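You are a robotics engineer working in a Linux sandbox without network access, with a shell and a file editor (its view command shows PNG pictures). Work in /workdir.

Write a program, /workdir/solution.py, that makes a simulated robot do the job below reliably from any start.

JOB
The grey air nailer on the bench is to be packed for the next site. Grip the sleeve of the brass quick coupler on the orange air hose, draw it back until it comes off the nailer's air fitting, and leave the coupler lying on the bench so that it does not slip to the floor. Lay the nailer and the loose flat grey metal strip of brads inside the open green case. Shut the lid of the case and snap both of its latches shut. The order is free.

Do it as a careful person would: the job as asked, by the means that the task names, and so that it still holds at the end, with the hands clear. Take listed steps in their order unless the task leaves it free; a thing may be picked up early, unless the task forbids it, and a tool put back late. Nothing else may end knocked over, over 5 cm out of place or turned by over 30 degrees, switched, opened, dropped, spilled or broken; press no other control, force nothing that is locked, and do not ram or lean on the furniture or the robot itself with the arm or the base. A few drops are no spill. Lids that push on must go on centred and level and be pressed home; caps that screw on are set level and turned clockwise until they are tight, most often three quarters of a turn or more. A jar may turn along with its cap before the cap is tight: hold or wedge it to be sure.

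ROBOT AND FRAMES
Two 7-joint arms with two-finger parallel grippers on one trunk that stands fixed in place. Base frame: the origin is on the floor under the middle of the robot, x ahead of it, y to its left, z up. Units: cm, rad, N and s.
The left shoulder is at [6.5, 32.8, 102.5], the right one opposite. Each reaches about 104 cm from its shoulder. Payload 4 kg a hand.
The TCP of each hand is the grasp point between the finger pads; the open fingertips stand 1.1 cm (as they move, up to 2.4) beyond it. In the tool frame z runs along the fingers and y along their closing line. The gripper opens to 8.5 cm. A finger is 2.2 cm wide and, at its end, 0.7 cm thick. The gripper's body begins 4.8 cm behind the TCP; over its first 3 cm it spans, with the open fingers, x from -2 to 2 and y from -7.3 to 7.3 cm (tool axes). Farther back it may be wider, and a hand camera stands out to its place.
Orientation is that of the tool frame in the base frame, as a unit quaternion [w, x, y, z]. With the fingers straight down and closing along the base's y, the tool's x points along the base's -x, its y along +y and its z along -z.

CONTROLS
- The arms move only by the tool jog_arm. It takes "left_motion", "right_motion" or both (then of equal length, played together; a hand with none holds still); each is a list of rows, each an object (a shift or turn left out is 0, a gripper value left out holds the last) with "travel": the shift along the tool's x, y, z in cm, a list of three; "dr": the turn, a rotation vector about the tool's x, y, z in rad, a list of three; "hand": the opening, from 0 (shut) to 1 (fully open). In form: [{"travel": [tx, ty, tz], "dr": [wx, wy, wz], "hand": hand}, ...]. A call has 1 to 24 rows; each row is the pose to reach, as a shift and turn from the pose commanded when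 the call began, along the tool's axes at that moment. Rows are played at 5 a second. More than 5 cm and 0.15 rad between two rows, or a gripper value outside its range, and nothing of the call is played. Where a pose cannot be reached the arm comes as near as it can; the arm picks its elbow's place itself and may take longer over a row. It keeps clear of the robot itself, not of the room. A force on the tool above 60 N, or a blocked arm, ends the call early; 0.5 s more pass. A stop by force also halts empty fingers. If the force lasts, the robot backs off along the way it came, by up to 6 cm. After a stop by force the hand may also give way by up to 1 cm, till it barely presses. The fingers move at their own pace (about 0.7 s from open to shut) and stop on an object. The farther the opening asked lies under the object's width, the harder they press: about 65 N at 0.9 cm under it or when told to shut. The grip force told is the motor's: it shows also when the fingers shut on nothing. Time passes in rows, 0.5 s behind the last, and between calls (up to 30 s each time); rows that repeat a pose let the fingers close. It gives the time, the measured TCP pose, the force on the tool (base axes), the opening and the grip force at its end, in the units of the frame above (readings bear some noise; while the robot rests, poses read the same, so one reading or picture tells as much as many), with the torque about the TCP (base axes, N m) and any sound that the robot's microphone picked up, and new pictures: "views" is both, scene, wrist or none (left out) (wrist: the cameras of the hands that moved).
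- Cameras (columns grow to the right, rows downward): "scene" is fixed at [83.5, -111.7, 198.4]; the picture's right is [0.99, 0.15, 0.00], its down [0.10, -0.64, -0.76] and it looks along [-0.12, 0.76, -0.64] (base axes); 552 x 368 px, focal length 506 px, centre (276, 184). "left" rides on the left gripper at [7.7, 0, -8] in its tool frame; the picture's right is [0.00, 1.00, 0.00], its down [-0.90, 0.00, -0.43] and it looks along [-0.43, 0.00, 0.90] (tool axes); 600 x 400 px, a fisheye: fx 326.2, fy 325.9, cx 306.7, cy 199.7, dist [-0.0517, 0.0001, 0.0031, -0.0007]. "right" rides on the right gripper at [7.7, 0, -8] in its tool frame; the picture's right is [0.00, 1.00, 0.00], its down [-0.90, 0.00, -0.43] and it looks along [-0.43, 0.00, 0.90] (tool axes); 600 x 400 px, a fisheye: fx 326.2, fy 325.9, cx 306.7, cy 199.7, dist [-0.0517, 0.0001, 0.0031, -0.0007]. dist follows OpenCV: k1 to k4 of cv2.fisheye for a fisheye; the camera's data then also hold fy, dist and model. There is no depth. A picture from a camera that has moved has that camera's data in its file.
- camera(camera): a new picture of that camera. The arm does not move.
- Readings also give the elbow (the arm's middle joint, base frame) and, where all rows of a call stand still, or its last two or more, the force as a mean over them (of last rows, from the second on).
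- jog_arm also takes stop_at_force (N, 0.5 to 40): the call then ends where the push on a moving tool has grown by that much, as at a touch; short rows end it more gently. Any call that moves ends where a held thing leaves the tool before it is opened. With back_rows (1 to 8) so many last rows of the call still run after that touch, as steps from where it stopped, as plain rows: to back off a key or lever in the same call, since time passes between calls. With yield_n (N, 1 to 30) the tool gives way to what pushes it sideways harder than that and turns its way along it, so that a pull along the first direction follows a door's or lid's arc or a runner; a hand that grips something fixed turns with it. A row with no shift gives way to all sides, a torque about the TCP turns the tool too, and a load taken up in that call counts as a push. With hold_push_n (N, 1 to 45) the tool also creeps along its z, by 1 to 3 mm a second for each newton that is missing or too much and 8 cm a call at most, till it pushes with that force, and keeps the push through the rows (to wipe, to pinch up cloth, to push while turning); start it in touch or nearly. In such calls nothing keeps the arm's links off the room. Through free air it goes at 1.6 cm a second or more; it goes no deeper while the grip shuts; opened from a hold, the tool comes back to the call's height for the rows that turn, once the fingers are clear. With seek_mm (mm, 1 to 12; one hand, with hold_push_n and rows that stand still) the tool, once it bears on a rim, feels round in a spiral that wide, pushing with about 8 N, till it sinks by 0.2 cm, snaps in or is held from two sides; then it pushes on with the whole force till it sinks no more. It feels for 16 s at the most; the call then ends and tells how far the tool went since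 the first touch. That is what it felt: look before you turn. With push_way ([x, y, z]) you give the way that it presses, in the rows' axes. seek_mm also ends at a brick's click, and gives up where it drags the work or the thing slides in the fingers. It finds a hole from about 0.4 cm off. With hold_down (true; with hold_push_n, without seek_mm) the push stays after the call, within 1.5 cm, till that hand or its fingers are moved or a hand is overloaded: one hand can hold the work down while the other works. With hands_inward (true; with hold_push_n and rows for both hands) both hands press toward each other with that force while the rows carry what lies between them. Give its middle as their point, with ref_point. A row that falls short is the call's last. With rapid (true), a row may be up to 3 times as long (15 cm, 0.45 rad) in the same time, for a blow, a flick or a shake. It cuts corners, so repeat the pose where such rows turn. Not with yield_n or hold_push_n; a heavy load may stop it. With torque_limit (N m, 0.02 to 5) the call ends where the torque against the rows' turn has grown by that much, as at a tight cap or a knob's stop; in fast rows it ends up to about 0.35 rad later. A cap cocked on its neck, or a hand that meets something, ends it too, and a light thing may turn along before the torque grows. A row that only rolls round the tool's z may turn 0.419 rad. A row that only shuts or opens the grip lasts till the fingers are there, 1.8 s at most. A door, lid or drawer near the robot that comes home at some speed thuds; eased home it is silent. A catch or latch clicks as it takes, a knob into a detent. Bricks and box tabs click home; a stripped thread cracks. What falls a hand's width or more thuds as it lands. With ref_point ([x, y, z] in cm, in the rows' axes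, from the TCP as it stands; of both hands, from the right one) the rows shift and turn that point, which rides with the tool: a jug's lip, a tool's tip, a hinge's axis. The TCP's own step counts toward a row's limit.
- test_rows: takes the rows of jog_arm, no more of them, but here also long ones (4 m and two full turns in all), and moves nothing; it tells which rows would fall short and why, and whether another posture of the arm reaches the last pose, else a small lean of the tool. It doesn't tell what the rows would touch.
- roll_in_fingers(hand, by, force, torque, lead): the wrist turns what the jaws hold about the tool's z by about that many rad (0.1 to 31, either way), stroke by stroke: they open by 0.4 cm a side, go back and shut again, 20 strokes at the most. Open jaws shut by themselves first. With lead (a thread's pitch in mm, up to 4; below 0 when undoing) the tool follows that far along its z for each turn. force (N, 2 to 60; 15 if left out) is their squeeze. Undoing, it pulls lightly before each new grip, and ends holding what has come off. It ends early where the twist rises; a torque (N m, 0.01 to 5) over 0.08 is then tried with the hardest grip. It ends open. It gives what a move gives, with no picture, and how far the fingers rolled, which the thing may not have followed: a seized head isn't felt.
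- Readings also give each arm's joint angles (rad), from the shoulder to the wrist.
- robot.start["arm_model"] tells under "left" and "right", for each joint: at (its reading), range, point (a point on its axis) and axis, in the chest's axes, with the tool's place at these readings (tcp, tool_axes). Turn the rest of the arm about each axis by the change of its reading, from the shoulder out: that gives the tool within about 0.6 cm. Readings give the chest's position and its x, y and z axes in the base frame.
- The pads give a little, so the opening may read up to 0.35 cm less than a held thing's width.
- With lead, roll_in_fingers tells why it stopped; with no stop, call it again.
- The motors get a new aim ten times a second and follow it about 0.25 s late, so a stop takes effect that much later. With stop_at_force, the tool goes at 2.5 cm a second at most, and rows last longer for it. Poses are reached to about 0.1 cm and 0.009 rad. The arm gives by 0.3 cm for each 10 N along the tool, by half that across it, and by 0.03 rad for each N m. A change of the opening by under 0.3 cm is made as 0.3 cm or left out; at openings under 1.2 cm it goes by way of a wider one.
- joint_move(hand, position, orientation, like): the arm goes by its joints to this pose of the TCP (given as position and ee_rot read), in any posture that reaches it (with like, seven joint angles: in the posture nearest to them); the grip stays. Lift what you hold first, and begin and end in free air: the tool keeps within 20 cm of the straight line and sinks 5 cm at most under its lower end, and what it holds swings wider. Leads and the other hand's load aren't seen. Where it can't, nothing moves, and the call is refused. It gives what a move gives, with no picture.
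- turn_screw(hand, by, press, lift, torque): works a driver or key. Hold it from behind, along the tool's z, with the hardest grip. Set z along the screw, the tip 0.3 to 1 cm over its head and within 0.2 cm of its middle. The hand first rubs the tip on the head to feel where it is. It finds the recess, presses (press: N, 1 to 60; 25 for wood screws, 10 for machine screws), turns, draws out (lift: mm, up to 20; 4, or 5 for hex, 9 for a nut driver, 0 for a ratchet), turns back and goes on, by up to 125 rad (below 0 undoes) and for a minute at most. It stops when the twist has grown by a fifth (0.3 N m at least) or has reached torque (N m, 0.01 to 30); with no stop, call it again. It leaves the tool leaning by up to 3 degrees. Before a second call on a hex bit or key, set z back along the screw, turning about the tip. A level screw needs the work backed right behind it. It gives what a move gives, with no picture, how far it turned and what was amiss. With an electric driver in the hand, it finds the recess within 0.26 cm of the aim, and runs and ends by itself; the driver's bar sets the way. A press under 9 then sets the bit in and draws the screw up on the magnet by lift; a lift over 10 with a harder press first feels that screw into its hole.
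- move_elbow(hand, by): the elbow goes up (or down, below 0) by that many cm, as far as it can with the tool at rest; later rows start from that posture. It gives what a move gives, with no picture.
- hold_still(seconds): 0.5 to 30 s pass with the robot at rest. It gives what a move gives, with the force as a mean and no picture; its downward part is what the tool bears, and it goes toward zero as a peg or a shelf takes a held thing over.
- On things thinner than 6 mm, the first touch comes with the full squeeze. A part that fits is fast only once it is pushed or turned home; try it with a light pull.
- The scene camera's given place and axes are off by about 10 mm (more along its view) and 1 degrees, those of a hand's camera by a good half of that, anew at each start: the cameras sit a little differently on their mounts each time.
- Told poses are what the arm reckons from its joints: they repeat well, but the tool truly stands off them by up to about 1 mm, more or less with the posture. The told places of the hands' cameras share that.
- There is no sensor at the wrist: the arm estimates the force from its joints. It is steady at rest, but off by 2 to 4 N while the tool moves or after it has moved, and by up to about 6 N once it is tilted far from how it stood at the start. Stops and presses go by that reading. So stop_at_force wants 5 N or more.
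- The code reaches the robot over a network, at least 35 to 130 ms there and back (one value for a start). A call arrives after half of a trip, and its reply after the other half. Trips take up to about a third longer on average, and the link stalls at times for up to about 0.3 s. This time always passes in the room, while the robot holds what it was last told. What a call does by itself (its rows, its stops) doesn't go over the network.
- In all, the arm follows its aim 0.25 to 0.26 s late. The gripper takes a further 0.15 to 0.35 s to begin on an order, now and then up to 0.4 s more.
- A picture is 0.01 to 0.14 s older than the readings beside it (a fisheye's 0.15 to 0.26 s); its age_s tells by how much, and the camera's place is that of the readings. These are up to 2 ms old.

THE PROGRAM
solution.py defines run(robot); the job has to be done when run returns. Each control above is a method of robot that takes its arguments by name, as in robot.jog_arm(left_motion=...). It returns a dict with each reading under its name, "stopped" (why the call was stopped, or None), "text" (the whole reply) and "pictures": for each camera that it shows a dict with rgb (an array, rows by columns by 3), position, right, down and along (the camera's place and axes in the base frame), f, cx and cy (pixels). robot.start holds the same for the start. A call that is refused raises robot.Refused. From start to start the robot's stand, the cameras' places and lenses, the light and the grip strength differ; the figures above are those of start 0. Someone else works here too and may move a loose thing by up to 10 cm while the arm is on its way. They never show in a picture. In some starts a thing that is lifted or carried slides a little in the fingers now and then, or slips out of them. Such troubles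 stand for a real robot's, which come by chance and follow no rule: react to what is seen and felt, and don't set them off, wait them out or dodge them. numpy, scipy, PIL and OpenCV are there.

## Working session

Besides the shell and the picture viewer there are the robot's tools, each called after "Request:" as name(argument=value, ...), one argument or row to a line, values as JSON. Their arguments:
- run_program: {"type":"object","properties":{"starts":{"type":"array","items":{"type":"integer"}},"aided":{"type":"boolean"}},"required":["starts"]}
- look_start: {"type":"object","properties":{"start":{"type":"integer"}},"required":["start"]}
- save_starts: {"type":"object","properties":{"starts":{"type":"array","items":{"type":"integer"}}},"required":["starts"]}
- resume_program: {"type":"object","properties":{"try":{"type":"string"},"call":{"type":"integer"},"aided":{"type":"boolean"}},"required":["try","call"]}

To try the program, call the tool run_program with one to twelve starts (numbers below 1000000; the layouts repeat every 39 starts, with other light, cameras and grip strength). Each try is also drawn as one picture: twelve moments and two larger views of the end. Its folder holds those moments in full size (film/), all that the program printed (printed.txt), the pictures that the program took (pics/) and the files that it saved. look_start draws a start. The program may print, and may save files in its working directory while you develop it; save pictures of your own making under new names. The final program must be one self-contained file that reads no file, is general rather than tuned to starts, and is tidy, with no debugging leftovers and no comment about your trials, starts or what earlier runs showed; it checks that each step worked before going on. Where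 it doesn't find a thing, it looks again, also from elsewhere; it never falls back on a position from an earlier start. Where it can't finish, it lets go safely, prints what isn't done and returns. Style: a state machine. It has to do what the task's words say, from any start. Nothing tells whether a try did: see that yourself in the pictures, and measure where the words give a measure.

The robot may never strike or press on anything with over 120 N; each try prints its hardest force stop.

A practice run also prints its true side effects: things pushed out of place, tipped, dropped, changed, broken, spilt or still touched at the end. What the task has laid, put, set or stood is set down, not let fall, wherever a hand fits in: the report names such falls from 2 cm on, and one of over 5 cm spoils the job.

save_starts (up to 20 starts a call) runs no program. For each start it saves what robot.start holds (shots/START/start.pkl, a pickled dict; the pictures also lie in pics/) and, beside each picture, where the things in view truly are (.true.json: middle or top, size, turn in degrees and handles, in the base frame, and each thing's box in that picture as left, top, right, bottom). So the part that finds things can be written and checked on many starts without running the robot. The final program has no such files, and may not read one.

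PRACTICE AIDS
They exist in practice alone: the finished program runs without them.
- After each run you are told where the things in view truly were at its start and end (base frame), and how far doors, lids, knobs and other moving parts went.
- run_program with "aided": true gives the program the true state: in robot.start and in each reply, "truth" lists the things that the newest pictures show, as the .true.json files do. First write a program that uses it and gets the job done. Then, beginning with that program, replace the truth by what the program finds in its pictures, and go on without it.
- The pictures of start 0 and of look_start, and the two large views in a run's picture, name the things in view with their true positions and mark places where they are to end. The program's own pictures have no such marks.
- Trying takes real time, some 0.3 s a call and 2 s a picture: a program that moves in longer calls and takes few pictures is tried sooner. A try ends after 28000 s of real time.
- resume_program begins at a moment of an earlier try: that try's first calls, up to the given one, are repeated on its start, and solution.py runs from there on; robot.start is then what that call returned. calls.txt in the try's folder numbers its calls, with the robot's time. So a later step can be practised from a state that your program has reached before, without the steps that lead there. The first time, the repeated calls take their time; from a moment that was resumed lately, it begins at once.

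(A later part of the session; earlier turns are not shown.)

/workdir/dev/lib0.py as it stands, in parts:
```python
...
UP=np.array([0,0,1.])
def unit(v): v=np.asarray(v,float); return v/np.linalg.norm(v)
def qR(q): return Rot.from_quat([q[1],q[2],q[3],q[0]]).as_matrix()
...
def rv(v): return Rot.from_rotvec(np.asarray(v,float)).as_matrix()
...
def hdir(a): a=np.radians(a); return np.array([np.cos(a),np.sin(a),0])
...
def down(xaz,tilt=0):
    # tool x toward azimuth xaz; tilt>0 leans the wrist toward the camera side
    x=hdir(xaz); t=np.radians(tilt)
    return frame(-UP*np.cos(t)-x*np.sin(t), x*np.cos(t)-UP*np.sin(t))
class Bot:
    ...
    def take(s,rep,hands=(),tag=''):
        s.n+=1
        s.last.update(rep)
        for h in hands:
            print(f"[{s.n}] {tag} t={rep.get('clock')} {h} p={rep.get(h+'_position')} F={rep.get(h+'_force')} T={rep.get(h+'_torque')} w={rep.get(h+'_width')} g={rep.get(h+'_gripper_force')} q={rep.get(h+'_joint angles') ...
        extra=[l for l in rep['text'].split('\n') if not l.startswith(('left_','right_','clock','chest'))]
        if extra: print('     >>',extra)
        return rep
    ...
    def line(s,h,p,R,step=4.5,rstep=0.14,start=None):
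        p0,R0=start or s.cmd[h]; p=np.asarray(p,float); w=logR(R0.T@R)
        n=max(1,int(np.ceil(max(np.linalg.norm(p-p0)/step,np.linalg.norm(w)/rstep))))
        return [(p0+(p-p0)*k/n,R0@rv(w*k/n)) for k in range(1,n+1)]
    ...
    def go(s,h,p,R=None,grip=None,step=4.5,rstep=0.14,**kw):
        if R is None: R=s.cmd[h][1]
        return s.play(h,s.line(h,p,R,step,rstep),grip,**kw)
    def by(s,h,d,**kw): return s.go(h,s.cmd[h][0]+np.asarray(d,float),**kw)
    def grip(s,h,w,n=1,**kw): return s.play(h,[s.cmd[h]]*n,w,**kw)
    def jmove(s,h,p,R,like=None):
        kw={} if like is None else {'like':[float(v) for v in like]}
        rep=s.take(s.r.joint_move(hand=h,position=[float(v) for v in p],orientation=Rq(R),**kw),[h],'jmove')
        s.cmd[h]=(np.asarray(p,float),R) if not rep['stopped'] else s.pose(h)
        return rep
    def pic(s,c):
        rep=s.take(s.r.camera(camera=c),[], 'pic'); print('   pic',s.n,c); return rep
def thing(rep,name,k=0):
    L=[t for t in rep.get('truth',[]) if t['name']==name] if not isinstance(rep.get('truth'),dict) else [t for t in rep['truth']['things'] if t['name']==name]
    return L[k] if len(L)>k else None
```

View /workdir/view/a.png

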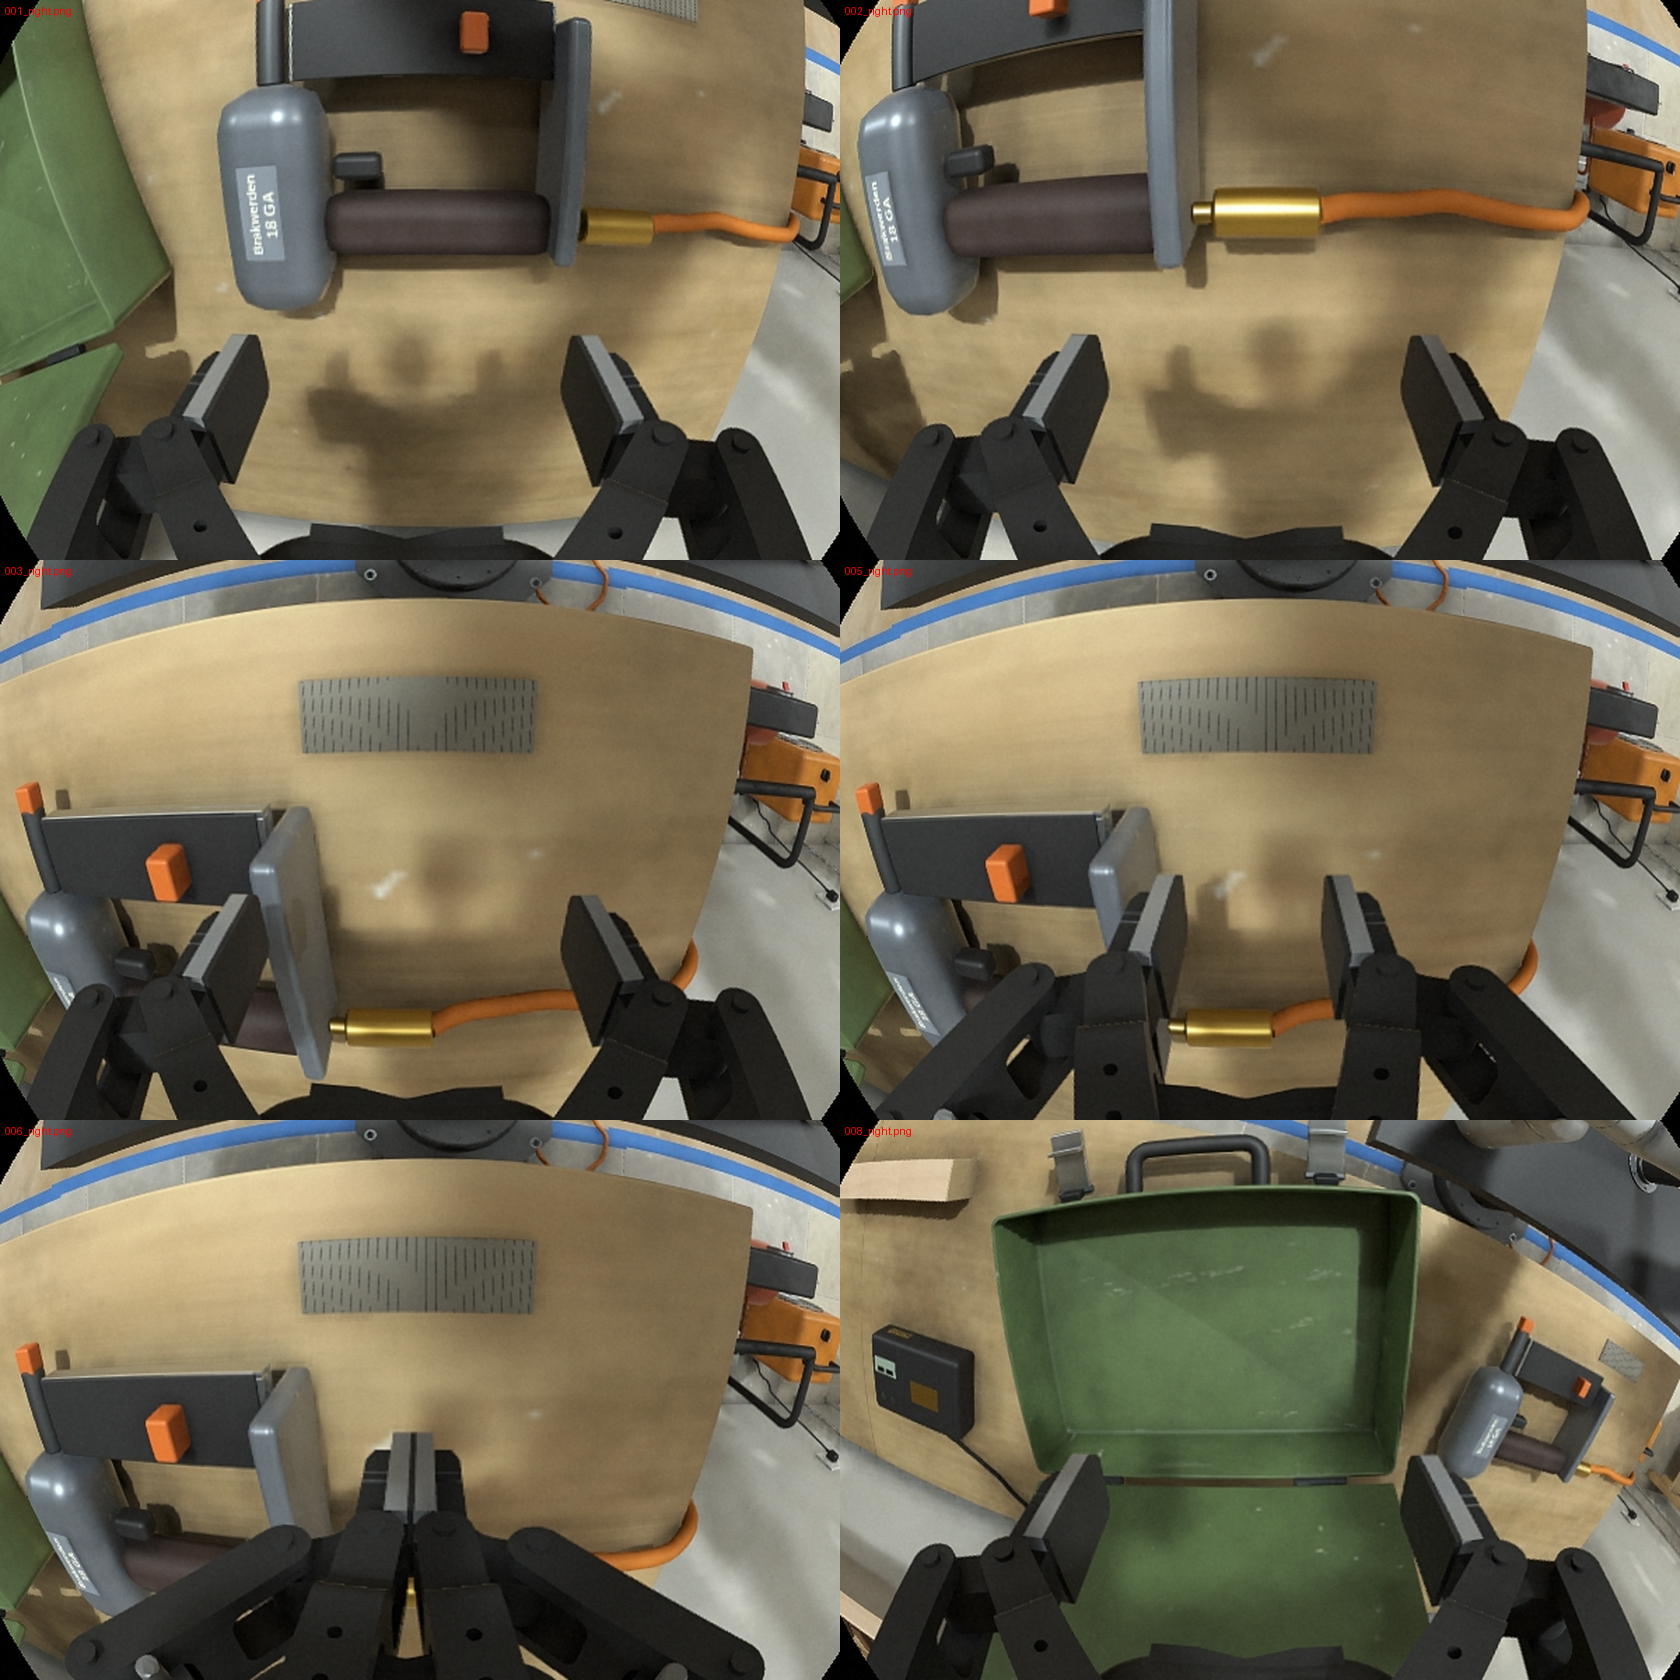

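View /workdir/view/b.png

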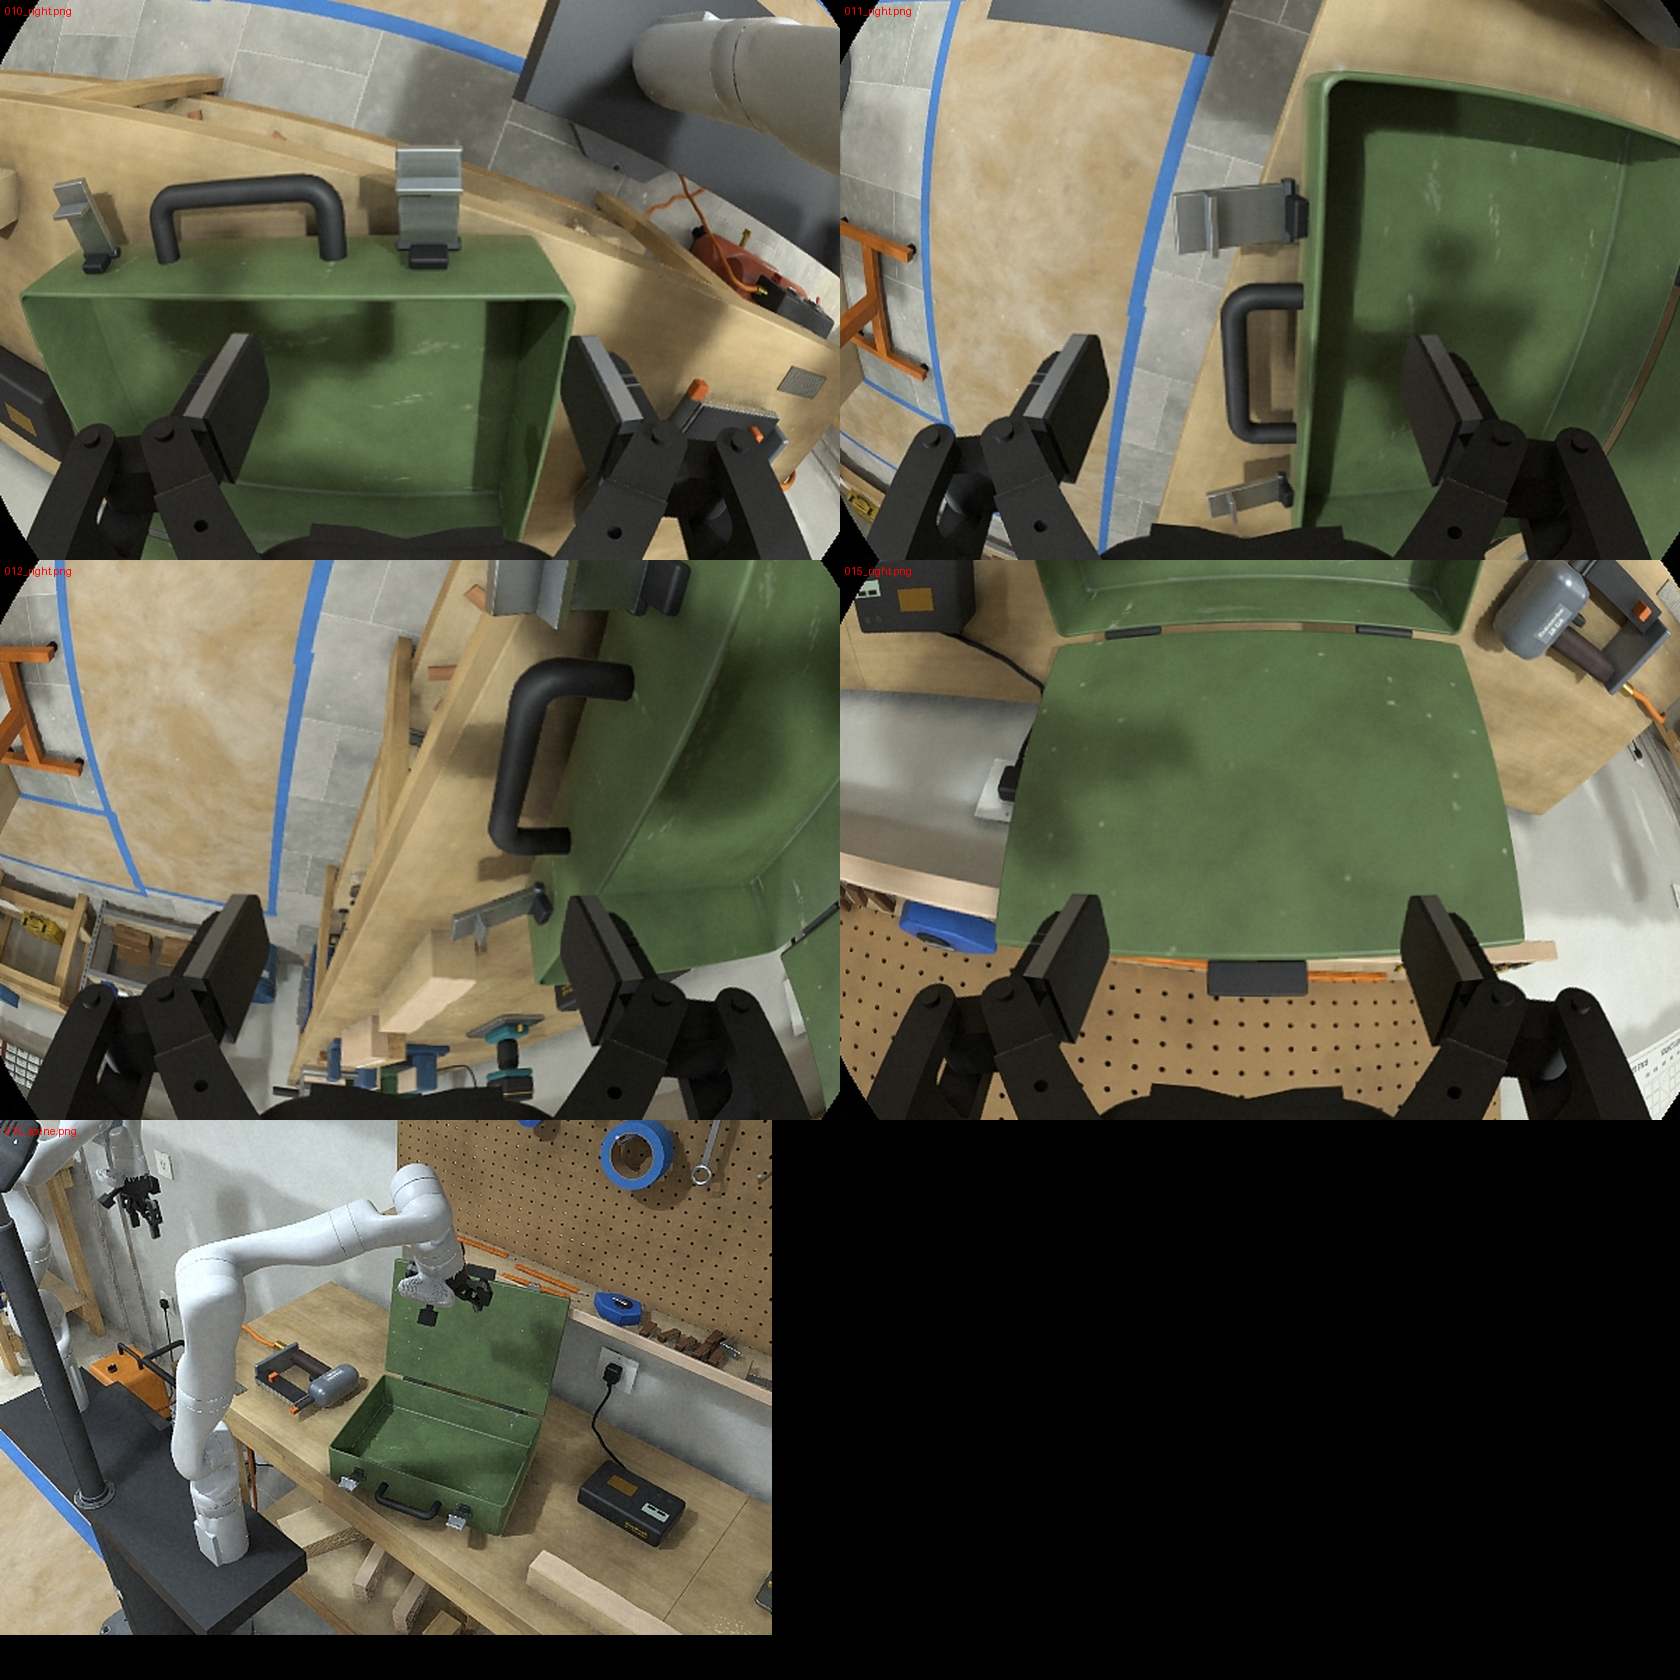

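```bash
cd /workdir; cat > dev/geo.py <<'E'
import json,numpy as np,cv2
from PIL import Image
np.set_printoptions(precision=2,suppress=True,linewidth=200)
def load(path):
    c=json.load(open(path.replace('.png','.json'))); c['rgb']=np.array(Image.open(path).convert('RGB'))
    for k in ('position','right','down','along'): c[k]=np.array(c[k],float)
    return c
def proj(c,P):
    R=np.array([c['right'],c['down'],c['along']]); X=(np.asarray(P,float)-c['position'])@R.T
    if c.get('model')=='fisheye':
        r=np.hypot(X[...,0],X[...,1]); th=np.arctan2(r,X[...,2]); k=c['dist']
        td=th*(1+k[0]*th**2+k[1]*th**4+k[2]*th**6+k[3]*th**8); s=td/np.maximum(r,1e-9)
        return np.stack([c['cx']+c['f']*X[...,0]*s,c['cy']+c['fy']*X[...,1]*s],-1)
    return np.stack([c['cx']+c['f']*X[...,0]/X[...,2],c['cy']+c['f']*X[...,1]/X[...,2]],-1)
def ray(c,uv):
    uv=np.asarray(uv,float); x=(uv[...,0]-c['cx'])/c['f']; y=(uv[...,1]-c['cy'])/c.get('fy',c['f'])
    if c.get('model')=='fisheye':
        td=np.hypot(x,y); th=td.copy(); k=c['dist']
        for _ in range(8): th=td/(1+k[0]*th**2+k[1]*th**4+k[2]*th**6+k[3]*th**8)
        s=np.sin(th)/np.maximum(td,1e-9); d=np.stack([x*s,y*s,np.cos(th)],-1)
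    else: d=np.stack([x,y,np.ones_like(x)],-1)
    d=d@np.array([c['right'],c['down'],c['along']]); return d/np.linalg.norm(d,axis=-1,keepdims=True)
def onz(c,uv,z):
    d=ray(c,uv); return c['position']+d*((z-c['position'][2])/d[...,2])[...,None]
def tri(obs):
    A=np.zeros((3,3)); b=np.zeros(3)
    for c,uv in obs:
        d=ray(c,uv); M=np.eye(3)-np.outer(d,d); A+=M; b+=M@c['position']
    P=np.linalg.solve(A,b); return P,[np.linalg.norm(proj(c,P)-uv) for c,uv in obs]
def plane_view(c,o,ex,ey,xr,yr,res=20,grid=True):
    xs=np.arange(xr[0],xr[1],1/res); ys=np.arange(yr[1],yr[0],-1/res)
    P=np.asarray(o,float)+xs[None,:,None]*np.asarray(ex,float)+ys[:,None,None]*np.asarray(ey,float)
    uv=proj(c,P).astype(np.float32); im=cv2.remap(c['rgb'],uv[...,0],uv[...,1],cv2.INTER_CUBIC)
    if grid:
        for x in range(int(np.ceil(xr[0])),int(xr[1])+1):
            for y in range(int(np.ceil(yr[0])),int(yr[1])+1):
                u,v=int(round((x-xr[0])*res)),int(round((yr[1]-y)*res))
                cv2.circle(im,(u,v),2 if x%5==0 and y%5==0 else 1,(255,0,0) if x%5==0 and y%5==0 else (0,255,255),-1)
            if x%5==0: cv2.putText(im,str(x),(int((x-xr[0])*res),12),0,0.45,(255,0,0),1)
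        for y in range(int(np.ceil(yr[0])),int(yr[1])+1):
            if y%5==0: cv2.putText(im,str(y),(2,int((yr[1]-y)*res)),0,0.45,(255,0,0),1)
    return im
E
python3 - <<'E'
import sys; sys.path.insert(0,'/workdir/dev')
from geo import *
P='/workdir/runs/003_start1/pics/'
C={k:load(P+f'{k:03d}_right.png') for k in (0,1,2,3,8,10,11,12,15)}
m=lambda u,v,ox,oy:np.array([(u-ox)/1.4-.14,(v-oy)/1.4-.14])
a=np.radians(-72); ex=np.array([np.cos(a),np.sin(a),0]); ey=np.array([-np.sin(a),np.cos(a),0]); piv=np.array([54.6,-54.9,90])
def cs(p): return np.array([(p-piv)@ex,(p-piv)@ey,p[2]-90])
for name,obs in {'rim FL':[(C[8],m(1421,1192,840,1120)),(C[10],m(576,297,0,0)),(C[11],m(1325,78,840,0))],
 'rim FR':[(C[8],m(992,1222,840,1120)),(C[10],m(20,297,0,0))],
 'latch tip a':[(C[10],m(462,147,0,0)),(C[11],m(1172,194,840,0))],
 'latch tip b':[(C[10],m(396,148,0,0)),(C[11],m(1176,254,840,0))],
 'hook a':[(C[10],m(462,192,0,0)),(C[11],m(1213,196,840,0))],
 'hook b':[(C[10],m(396,192,0,0)),(C[11],m(1216,256,840,0))],
 }.items():
    p,e=tri(obs); print(name,p,cs(p),np.round(e,1))
for p in ([25.6,-53.0,95.5],[32.3,-73.5,95.5],[20.8,-54.5,96.4],[60.0,-53.2,125.7],[57.4,-54.0,111.7],[39.5,-59.8,94.2]): print(cs(np.array(p)))
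ims=[plane_view(C[k],[0,0,93],[0,-1,0],[1,0,0],(0,34),(27,53),24) for k in (0,1)]
Image.fromarray(np.hstack(ims)).save('/workdir/view/a.png')
E
```

```text
rim FL [ 23.81 -46.22  96.39] [-17.77 -26.6    6.39] [3.2 3.5 5.9]
rim FR [ 35.15 -81.    97.13] [ 18.81 -26.56   7.13] [1.1 1.3]
latch tip a [ 18.99 -53.69  94.1 ] [-12.15 -33.49   4.1 ] [5.  4.8]
latch tip b [ 19.96 -56.68  94.37] [ -9.01 -33.49   4.37] [4.8 4.4]
hook a [ 21.02 -53.06  94.61] [-12.13 -31.37   4.61] [4.8 4.8]
hook b [ 21.99 -56.06  94.6 ] [ -8.98 -31.37   4.6 ] [4.6 4.4]
[-10.77 -26.99   5.5 ]
[ 10.8  -26.96   5.5 ]
[-10.83 -32.02   6.4 ]
[ 0.05  5.66 35.7 ]
[ 0.01  2.94 21.7 ]
[ -0.01 -15.88   4.2 ]
```

View /workdir/view/a.png

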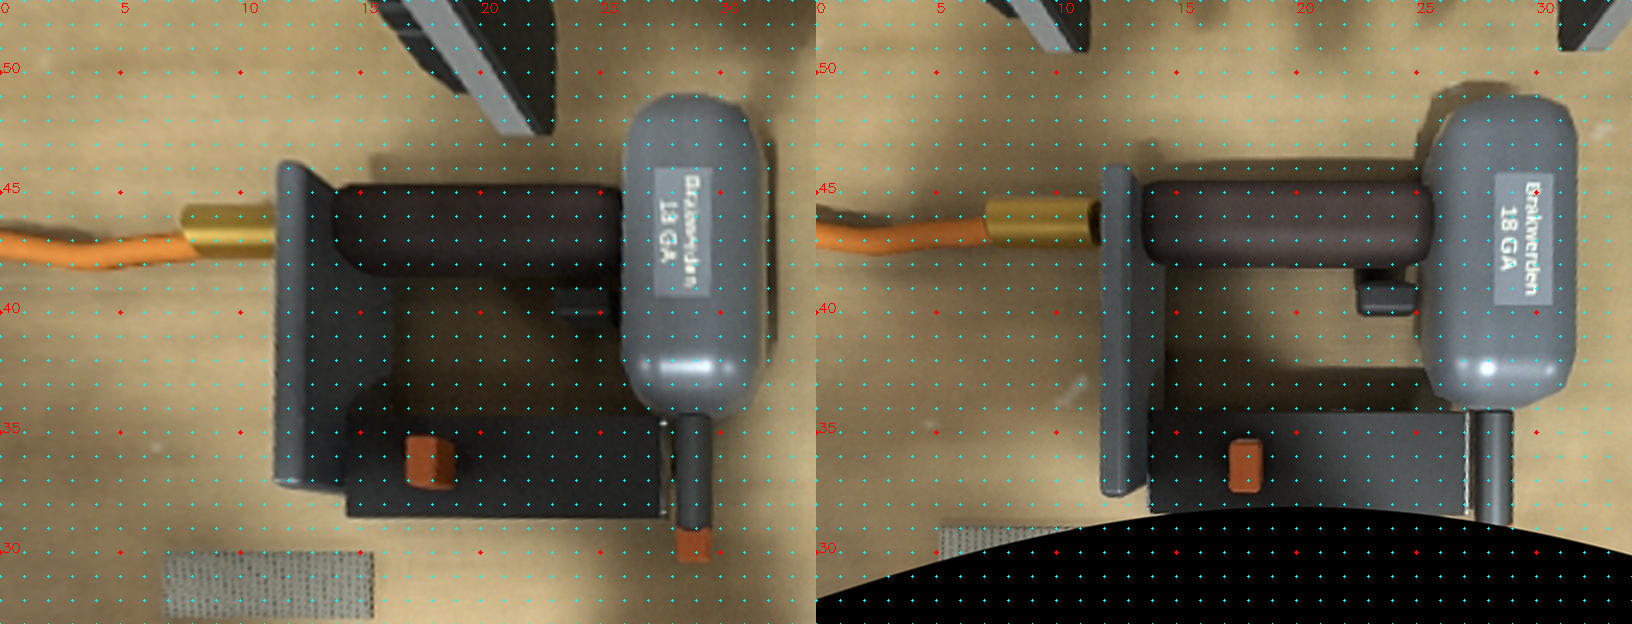

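```bash
cd /workdir; cat > dev/kin0.py <<'E'
def skew(a): return np.array([[0,-a[2],a[1]],[a[2],0,-a[0]],[-a[1],a[0],0.]])
class Kin:
    def __init__(s,start,h):
        m=start['arm_model'][h]; C=np.array(start['chest axes'],float).T; o=np.array(start['chest position'],float)
        s.at=np.array(m['at']); s.lo,s.hi=np.array(m['range']).T
        s.pt=np.array(m['point'])@C.T+o; s.ax=np.array([unit(a) for a in m['axis']])@C.T
        s.p0=C@np.array(m['tcp'])+o; s.R0=qR(start[h+'_ee_rot'])
        s.K=np.array([skew(a) for a in s.ax]); s.K2=s.K@s.K
    def fk(s,Q):
        Q=np.atleast_2d(Q); n=len(Q); d=Q-s.at
        R=np.tile(np.eye(3),(n,1,1)); t=np.zeros((n,3)); P=np.empty((n,7,3)); A=np.empty((n,7,3))
        for j in range(7):
            P[:,j]=R@s.pt[j]+t; A[:,j]=R@s.ax[j]
            R=R@(np.eye(3)+np.sin(d[:,j,None,None])*s.K[j]+(1-np.cos(d[:,j,None,None]))*s.K2[j])
            t=P[:,j]-R@s.pt[j]
        return R@s.p0+t,R@s.R0,P,A
    def ik(s,Q,p,R,iters,L=20.):
        Q=np.atleast_2d(Q).copy()
        for i in range(iters+1):
            tp,tR,P,A=s.fk(Q)
            e=np.hstack([(p-tp)/L,Rot.from_matrix(R@tR.transpose(0,2,1)).as_rotvec()])
            err=np.linalg.norm(e,axis=1)
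            if i==iters: break
            J=np.concatenate([np.cross(A,tp[:,None]-P)/L,A],2).transpose(0,2,1)
            e*=np.minimum(1,0.6/np.maximum(err,1e-9))[:,None]
            Q+=(J.transpose(0,2,1)@np.linalg.solve(J@J.transpose(0,2,1)+0.002*np.eye(6),e[...,None]))[...,0]
            Q=np.clip(Q,s.lo,s.hi)
        return Q,err
    def balls(s,Q):
        tp,tR,P,A=s.fk(Q); f=np.array([.2,.4,.6,.8,1])[None,:,None]
        arm=np.concatenate([P[:,1,None]+f*(P[:,3]-P[:,1])[:,None],P[:,3,None]+f*(P[:,5]-P[:,3])[:,None]],1)
        return np.concatenate([arm,tp[:,None]+HB[:,:3]@tR.transpose(0,2,1)],1)
HB=np.array([[0,0,-24,5],[0,0,-18,5],[0,0,-12,4.5],[6,0,-16,4.5],[7.7,0,-9,2.8],[0,4.5,-5,3],[0,-4.5,-5,3],[0,4.6,0,1.5],[0,-4.6,0,1.5]])
RAD=np.r_[[5.5]*5,[5]*5,HB[:,3]]
def boxd(X,c,R,half):
    q=np.abs((X-c)@R)-half
    return np.linalg.norm(np.maximum(q,0),axis=-1)+np.minimum(q.max(-1),0)
class Plan:
    def __init__(s,b):
        s.b=b; s.kin={h:Kin(b.r.start,h) for h in ('left','right')}; s.boxes=[]; s.rng=np.random.default_rng(0); s.bench=90
    def q(s,h): return np.array(s.b.last[h+'_joint angles'])
    def clear(s,h,Q,qo=None):
        X=s.kin[h].balls(Q); o='left' if h=='right' else 'right'
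        Y=s.kin[o].balls(s.q(o) if qo is None else qo)[0]
        d=X[...,2]-s.bench
        for c,R,half in s.boxes: d=np.minimum(d,boxd(X,c,R,half))
        d=np.minimum(d,np.hypot(X[...,0]+3,X[...,1])-5)
        d=np.minimum(d,(np.linalg.norm(X[:,:,None]-Y,axis=-1)-RAD).min(-1))
        d[:,8:]=np.minimum(d[:,8:],boxd(X[:,8:],s.kin[h].pt[1]-[0,0,5],np.eye(3),np.array([5,5,12.])))
        return d-RAD
    def posture(s,h,path,n=160,verbose=True):
        k=s.kin[h]; q0=s.q(h)
        Q=s.rng.uniform(k.lo,k.hi,(n,7))*0.85; Q[:,3]=1.4; Q[0]=q0
        Q,e=k.ik(Q,*path[0],40); Q=Q[e<0.003]
        if not len(Q): return None,1e9
        S=Q.copy(); cost=np.zeros(len(Q)); worst=np.zeros(len(Q)); marg=np.full(len(Q),9.); clr=np.full(len(Q),99.); prev=path[0]; mv=np.zeros(len(Q)); elb=np.zeros(len(Q))
        for p,R in path:
            for pp,RR in s.b.line(h,p,R,6,0.2,start=prev):
                N,e=k.ik(Q,pp,RR,4); mv=np.maximum(mv,np.abs(N-Q).max(1)); Q=N; worst=np.maximum(worst,e)
                marg=np.minimum(marg,np.minimum(Q-k.lo,k.hi-Q).min(1)); clr=np.minimum(clr,s.clear(h,Q)[:,:11].min(1))
            prev=(p,R)
        sw=np.abs(S[:,2])+0.5*np.abs(S[:,0])
        cost=200*worst+20*np.maximum(0.5-marg,0)+0.6*np.maximum(10-clr,0)+5*np.maximum(mv-0.4,0)+0.15*np.abs(S-q0).sum(1)+0.5*sw
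        i=np.argmin(cost)
        if verbose: print(f'   posture {h} q={S[i]} cost={cost[i]:.1f} err={worst[i]:.3f} marg={marg[i]:.2f} clr={clr[i]:.1f} mv={mv[i]:.2f} end={Q[i]}')
        return S[i],cost[i]
    def seg_clear(s,h,a,b,n=25):
        f=np.linspace(0,1,n)[:,None]; return s.clear(h,a+f*(b-a)).min()
    def route(s,h,q1):
        q0=s.q(h); k=s.kin[h]
        need=min(6,s.clear(h,q0).min()-0.5,s.clear(h,q1).min()-0.5)
        if s.seg_clear(h,q0,q1)>=need: return [q1]
        V=np.clip((q0+q1)/2+s.rng.normal(0,0.5,(300,7)),k.lo+.05,k.hi-.05)
        V=V[np.argsort(np.linalg.norm(V-(q0+q1)/2,axis=1))]
        for v in V:
            if s.seg_clear(h,q0,v)>=need and s.seg_clear(h,v,q1)>=need: return [v,q1]
        return None
    def travel(s,h,path):
        q1,c=s.posture(h,path); k=s.kin[h]; R=s.route(h,q1); print('   route',R)
        a=s.q(h)
        for b in R:
            n=1
            while True:
                f=np.linspace(0,1,8*n+1)[:,None]; tp=k.fk(a+f*(b-a))[0]; ok=True
                for i in range(n):
                    T=tp[8*i:8*i+9]; Ln=np.linspace(T[0],T[-1],9)
                    if np.linalg.norm(T-Ln,axis=1).max()>12 or T[:,2].min()<min(T[0,2],T[-1,2])-3: ok=False
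                if ok: break
                n+=1
            for i in range(1,n+1):
                q=a+(b-a)*i/n; tp,tR,_,_=k.fk(q)
                if b is R[-1] and i==n: s.b.jmove(h,*path[0],like=q)
                else: s.b.jmove(h,tp[0],tR[0],like=q)
                print('      wanted',q)
            a=b
def world(b,pl):
    T=b.r.start
    c=thing(T,'sanding case'); a=c['yaw']; ex=hdir(a); ey=hdir(a+90)
    piv=np.array(c['centre'])+15.88*ey; piv[2]=90
    C=np.column_stack([ex,ey,UP])
    L=C@rv([-np.radians(100),0,0])
    pl.boxes=[(piv+C@[0,-15.5,5],C,np.array([18,16.5,5])),(piv+[0,0,8.6]+L@[0,-14,0.5],L,np.array([18,14.7,1.]))]
    n=thing(T,'brad nailer'); v=hdir(n['yaw']); u=hdir(n['yaw']-90); N=np.column_stack([u,v,UP]); no=np.array(n['centre'])-4*v+2.9*u
    pl.boxes.append((no+N@[-3,4,0],N,np.array([10,9,3.])))
    pl.boxes.append((piv+C@[0,30,50],C,np.array([40,18,60.])))
    return piv,C,a,no,N,n['yaw']-90
def show(rep,*names):
    for t in rep.get('truth',[]):
        if any(n in t['name'] for n in names): print('     truth',t['name'],t['centre'],t.get('yaw'),t.get('tilt'),t.get('now'))
E
cat > dev/e2.py <<'E'
def run(robot):
    b=Bot(robot); pl=Plan(b); piv,C,ca,no,N,ua=world(b,pl); u=N[:,0]; v=N[:,1]
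    Rn=down(ua+180); g=no-1.5*u+0.2*UP
    Rc=down(ca); drop=piv+C@[-1.5,-9.3,3.7]
    Rl=down(ua,15); s=no+9.8*u
    pl.travel('right',[(g+15*UP,Rn),(g,Rn),(g+12*UP,Rn),(drop+11*UP,Rc),(drop,Rc)])
    b.grip('right',6.5,views='wrist')
    b.go('right',g+4*UP,Rn,views='wrist')
    b.go('right',g,Rn,stop_at_force=10)
    b.grip('right',0,views='wrist')
    pl.travel('left',[(s-14*Rl[:,2],Rl),(s,Rl),(s+5*u,Rl),(s-12*u,Rl)])
    b.grip('left',5,views='both')
    b.go('left',s-5*Rl[:,2],Rl,views='wrist')
    b.go('left',s-0.9*Rl[:,2],Rl,stop_at_force=10)
    b.grip('left',0,views='both')
    for i in range(8):
        r=b.by('left',0.4*u); print('        R',r['right_force'],r['right_position'])
    r=b.by('left',2*u,views='both'); show(r,'coupler','brad nailer')
    b.take(robot.hold_still(seconds=1),['left','right'])
    p=b.cmd['left'][0].copy(); 
    r=b.by('left',-2.2*UP,stop_at_force=6,views='both'); show(r,'coupler','brad nailer')
    b.grip('left',4.5)
    r=b.by('left',-12*Rl[:,2],views='wrist'); show(r,'coupler','brad nailer')
    b.take(robot.hold_still(seconds=5),['left','right'])
    r=b.pic('left'); show(r,'coupler','brad nailer')
    r=b.by('right',2*UP,views='wrist'); show(r,'coupler','brad nailer')
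    b.take(robot.hold_still(seconds=1),['right'])
    r=b.by('right',10*UP,views='both'); show(r,'coupler','brad nailer')
    r=b.go('right',drop+11*UP,Rc,step=3,rstep=0.08,views='both'); show(r,'coupler','brad nailer')
    b.go('right',drop+2*UP,Rc,step=2)
    r=b.go('right',drop-1*UP,Rc,stop_at_force=10,views='both'); show(r,'coupler','brad nailer')
    b.grip('right',6.5)
    r=b.by('right',15*UP,views='both'); show(r,'coupler','brad nailer')
    r=b.pic('left'); show(r,'coupler','brad nailer')
E
sed -i "s/if not l.startswith(('left_','right_','clock','chest'))/if not l.startswith(('left_','right_','clock','chest','left joints allow','right joints allow'))/" dev/lib0.py
cat dev/lib0.py dev/kin0.py dev/e2.py > solution.py
```

```text
(no output)
```

Request:
run_program(
  starts=[1],
  aided=true,
)

```text
start 1: the program ran to its end; ended at 57 s after 34 calls; force stops 0; side effects: sanding case was pushed out of place; picture: runs/004_start1/film.png
truly, at the start (base frame, cm): air hose coupler middle [44.5, -8.5, 93.0], turned -180.0 degrees; brad nailer middle [40.5, -20.9, 93.0], turned -180.0 degrees; sanding case middle [39.5, -59.8, 94.2], turned -72.0 degrees; brad strip middle [29.0, -7.0, 90.1], turned 90.0 degrees; sanding case lid middle [57.4, -54.0, 111.7], turned to 100.0 degrees (shut 0.0, open 100.0); sanding case latch middle [22.9, -53.9, 95.7], turned to 70.0 degrees (shut 0.0, open 70.0); sanding case latch middle [29.5, -74.4, 95.7], turned to 70.0 degrees (shut 0.0, open 70.0); nailer safety nose middle [31.0, -28.0, 93.0], slid to -0.0 (shut 0.0, open 0.7); nailer trigger middle [41.2, -23.3, 93.0], slid to -0.0 (shut 0.0, open 0.7); nailer magazine cover middle [34.2, -19.4, 93.8], slid to 0.0 (shut 0.0, open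 12.5); driver bit middle [69.4, -32.3, 121.5], turned -24.0 degrees; carpenter pencil middle [74.4, -43.4, 121.6], turned -88.0 degrees; carpenter pencil middle [68.5, -61.7, 121.6], turned -84.0 degrees
truly, at the end (base frame, cm): air hose coupler middle [44.5, -3.4, 91.4], turned 180.0 degrees; brad nailer middle [41.9, -59.1, 93.4], turned -162.0 degrees; sanding case middle [38.9, -66.9, 94.2], turned -78.0 degrees; brad strip middle [29.0, -7.0, 90.1], turned 90.0 degrees; sanding case lid middle [57.3, -63.1, 111.7], turned to 100.0 degrees (shut 0.0, open 100.0); sanding case latch middle [23.0, -59.1, 95.7], turned to 70.0 degrees (shut 0.0, open 70.0); sanding case latch middle [27.4, -80.3, 95.7], turned to 70.0 degrees (shut 0.0, open 70.0); nailer trigger middle [43.4, -61.2, 93.4], slid to -0.0 (shut 0.0, open 0.7); nailer magazine cover middle [35.4, -59.6, 94.2], slid to 0.0 (shut 0.0, open 12.5); nailer safety nose middle [35.1, -68.8, 93.4], slid to -0.0 (shut 0.0, open 0.7); carpenter pencil middle [68.5, -61.7, 121.6], turned -84.0 degrees; carpenter pencil middle [72.6, -61.7, 121.6], turned -90.0 degrees; carpenter pencil middle [74.4, -43.4, 121.6], turned -88.0 degrees; chalk reel middle [70.9, -77.1, 122.8], turned -95.0 degrees; magnetic catch middle [69.3, -84.4, 121.8], turned 2.0 degrees; battery charger plug middle [78.7, -77.0, 103.0], turned -90.0 degrees
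truly, parts that move: sanding case lid turns from 0 (shut) to 100 (open) degrees: 100 at the start, 100 to 100 on the way, 100 at the end; sanding case latch turns from 0 (shut) to 70 (open) degrees: 70 at the start, 70 to 70 on the way, 70 at the end; sanding case latch turns from 0 (shut) to 70 (open) degrees: 70 at the start, 70 to 70 on the way, 70 at the end; nailer safety nose slides from 0 (shut) to 7 (open) mm: -0 at the start, -0 to -0 on the way, -0 at the end; nailer trigger slides from 0 (shut) to 7 (open) mm: -0 at the start, -0 to -0 on the way, -0 at the end; nailer magazine cover slides from 0 (shut) to 125 (open) mm: 0 at the start, 0 to 0 on the way, 0 at the end; sanding case latch turns from 0 (shut) to 70 (open) degrees: 70 at the start, 70 to 70 on the way, 70 at the end; sanding case latch turns from 0 (shut) to 70 (open) degrees: 70 at the start, 70 to 70 on the way, 70 at the end
air hose coupler [44.5, -3.4, 91.4] 180.0 82 None
     truth brad nailer [40.5, -20.9, 93.0] -180.0 90 None
[26]  t=45.0 right p=[44.48, -19.51, 94.83] F=[-0.1, 1.3, -14.3] T=[0.28, -0.27, -0.17] w=3.6 g=53.9 q=[0.288, 0.332, -0.049, 1.792, 0.005, 1.005, -1.909] stop=None
     truth air hose coupler [44.5, -3.4, 91.4] 180.0 82 None
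     truth brad nailer [40.5, -20.9, 94.8] 180.0 89 None
[27]  t=46.5 right p=[44.47, -19.56, 95.08] F=[0.3, 1.3, -12.5] T=[0.28, -0.24, -0.16] w=3.6 g=54.3 q=[0.3, 0.333, -0.045, 1.78, 0.019, 1.025, -1.925] stop=None
[28]  t=47.7 right p=[44.45, -19.5, 105.15] F=[-0.5, 0.8, -12.9] T=[0.43, -0.37, -0.24] w=3.56 g=53.9 q=[0.309, 0.243, -0.035, 1.56, 0.01, 1.335, -1.916] stop=None
     truth air hose coupler [44.5, -3.4, 91.4] 180.0 82 None
     truth brad nailer [40.5, -20.9, 105.2] 180.0 90 None
[29]  t=51.0 right p=[45.25, -56.46, 104.39] F=[0.1, 0.2, -10.9] T=[0.5, -0.13, -0.13] w=3.6 g=54.3 q=[-0.403, 0.365, 0.202, 1.417, -0.072, 1.37, -0.658] stop=None
     truth air hose coupler [44.5, -3.4, 91.4] 180.0 82 None
     truth brad nailer [41.9, -59.0, 104.4] -162.0 90 None
[30]  t=52.5 right p=[45.33, -56.37, 95.87] F=[0.9, 2.6, -2.5] T=[-0.53, -0.26, -0.01] w=3.6 g=54.2 q=[-0.384, 0.417, 0.201, 1.625, -0.068, 1.087, -0.658] stop=None
[31]  t=53.9 right p=[45.24, -56.5, 94.75] F=[-1.8, 0.8, -12.0] T=[0.42, -0.31, -0.21] w=3.56 g=54.8 q=[-0.386, 0.435, 0.202, 1.639, -0.07, 1.065, -0.654] stop=stopped in row 1 (right hand): the force on the tool changed by as much as was asked; the commanded pose now lies on the row's line, as far along as the tool got
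     >> ["stopped in row 1 (right hand): the force on the tool changed by as much as was asked; the commanded pose now lies on the row's line, as far along as the tool got"]
     truth air hose coupler [44.5, -3.4, 91.4] 180.0 82 None
     truth brad nailer [41.9, -59.2, 94.7] -162.0 84 None
[32]  t=55.6 right p=[45.34, -56.52, 94.91] F=[-0.8, 0.1, -1.4] T=[0.12, -0.17, -0.14] w=6.51 g=0.1 q=[-0.386, 0.429, 0.202, 1.639, -0.07, 1.061, -0.653] stop=None
[33]  t=57.0 right p=[45.24, -56.48, 109.91] F=[-0.6, -0.4, -2.4] T=[0.05, -0.15, -0.19] w=6.51 g=0.0 q=[-0.375, 0.33, 0.225, 1.292, -0.049, 1.506, -0.667] stop=None
     truth air hose coupler [44.5, -3.4, 91.4] 180.0 82 None
     truth brad nailer [41.9, -59.1, 93.4] -162.0 90 None
     >> ['taken']
   pic 34 left
     truth air hose coupler [44.5, -3.4, 91.4] 180.0 82 None
     truth brad nailer [41.9, -59.1, 93.4] -162.0 90 None
```

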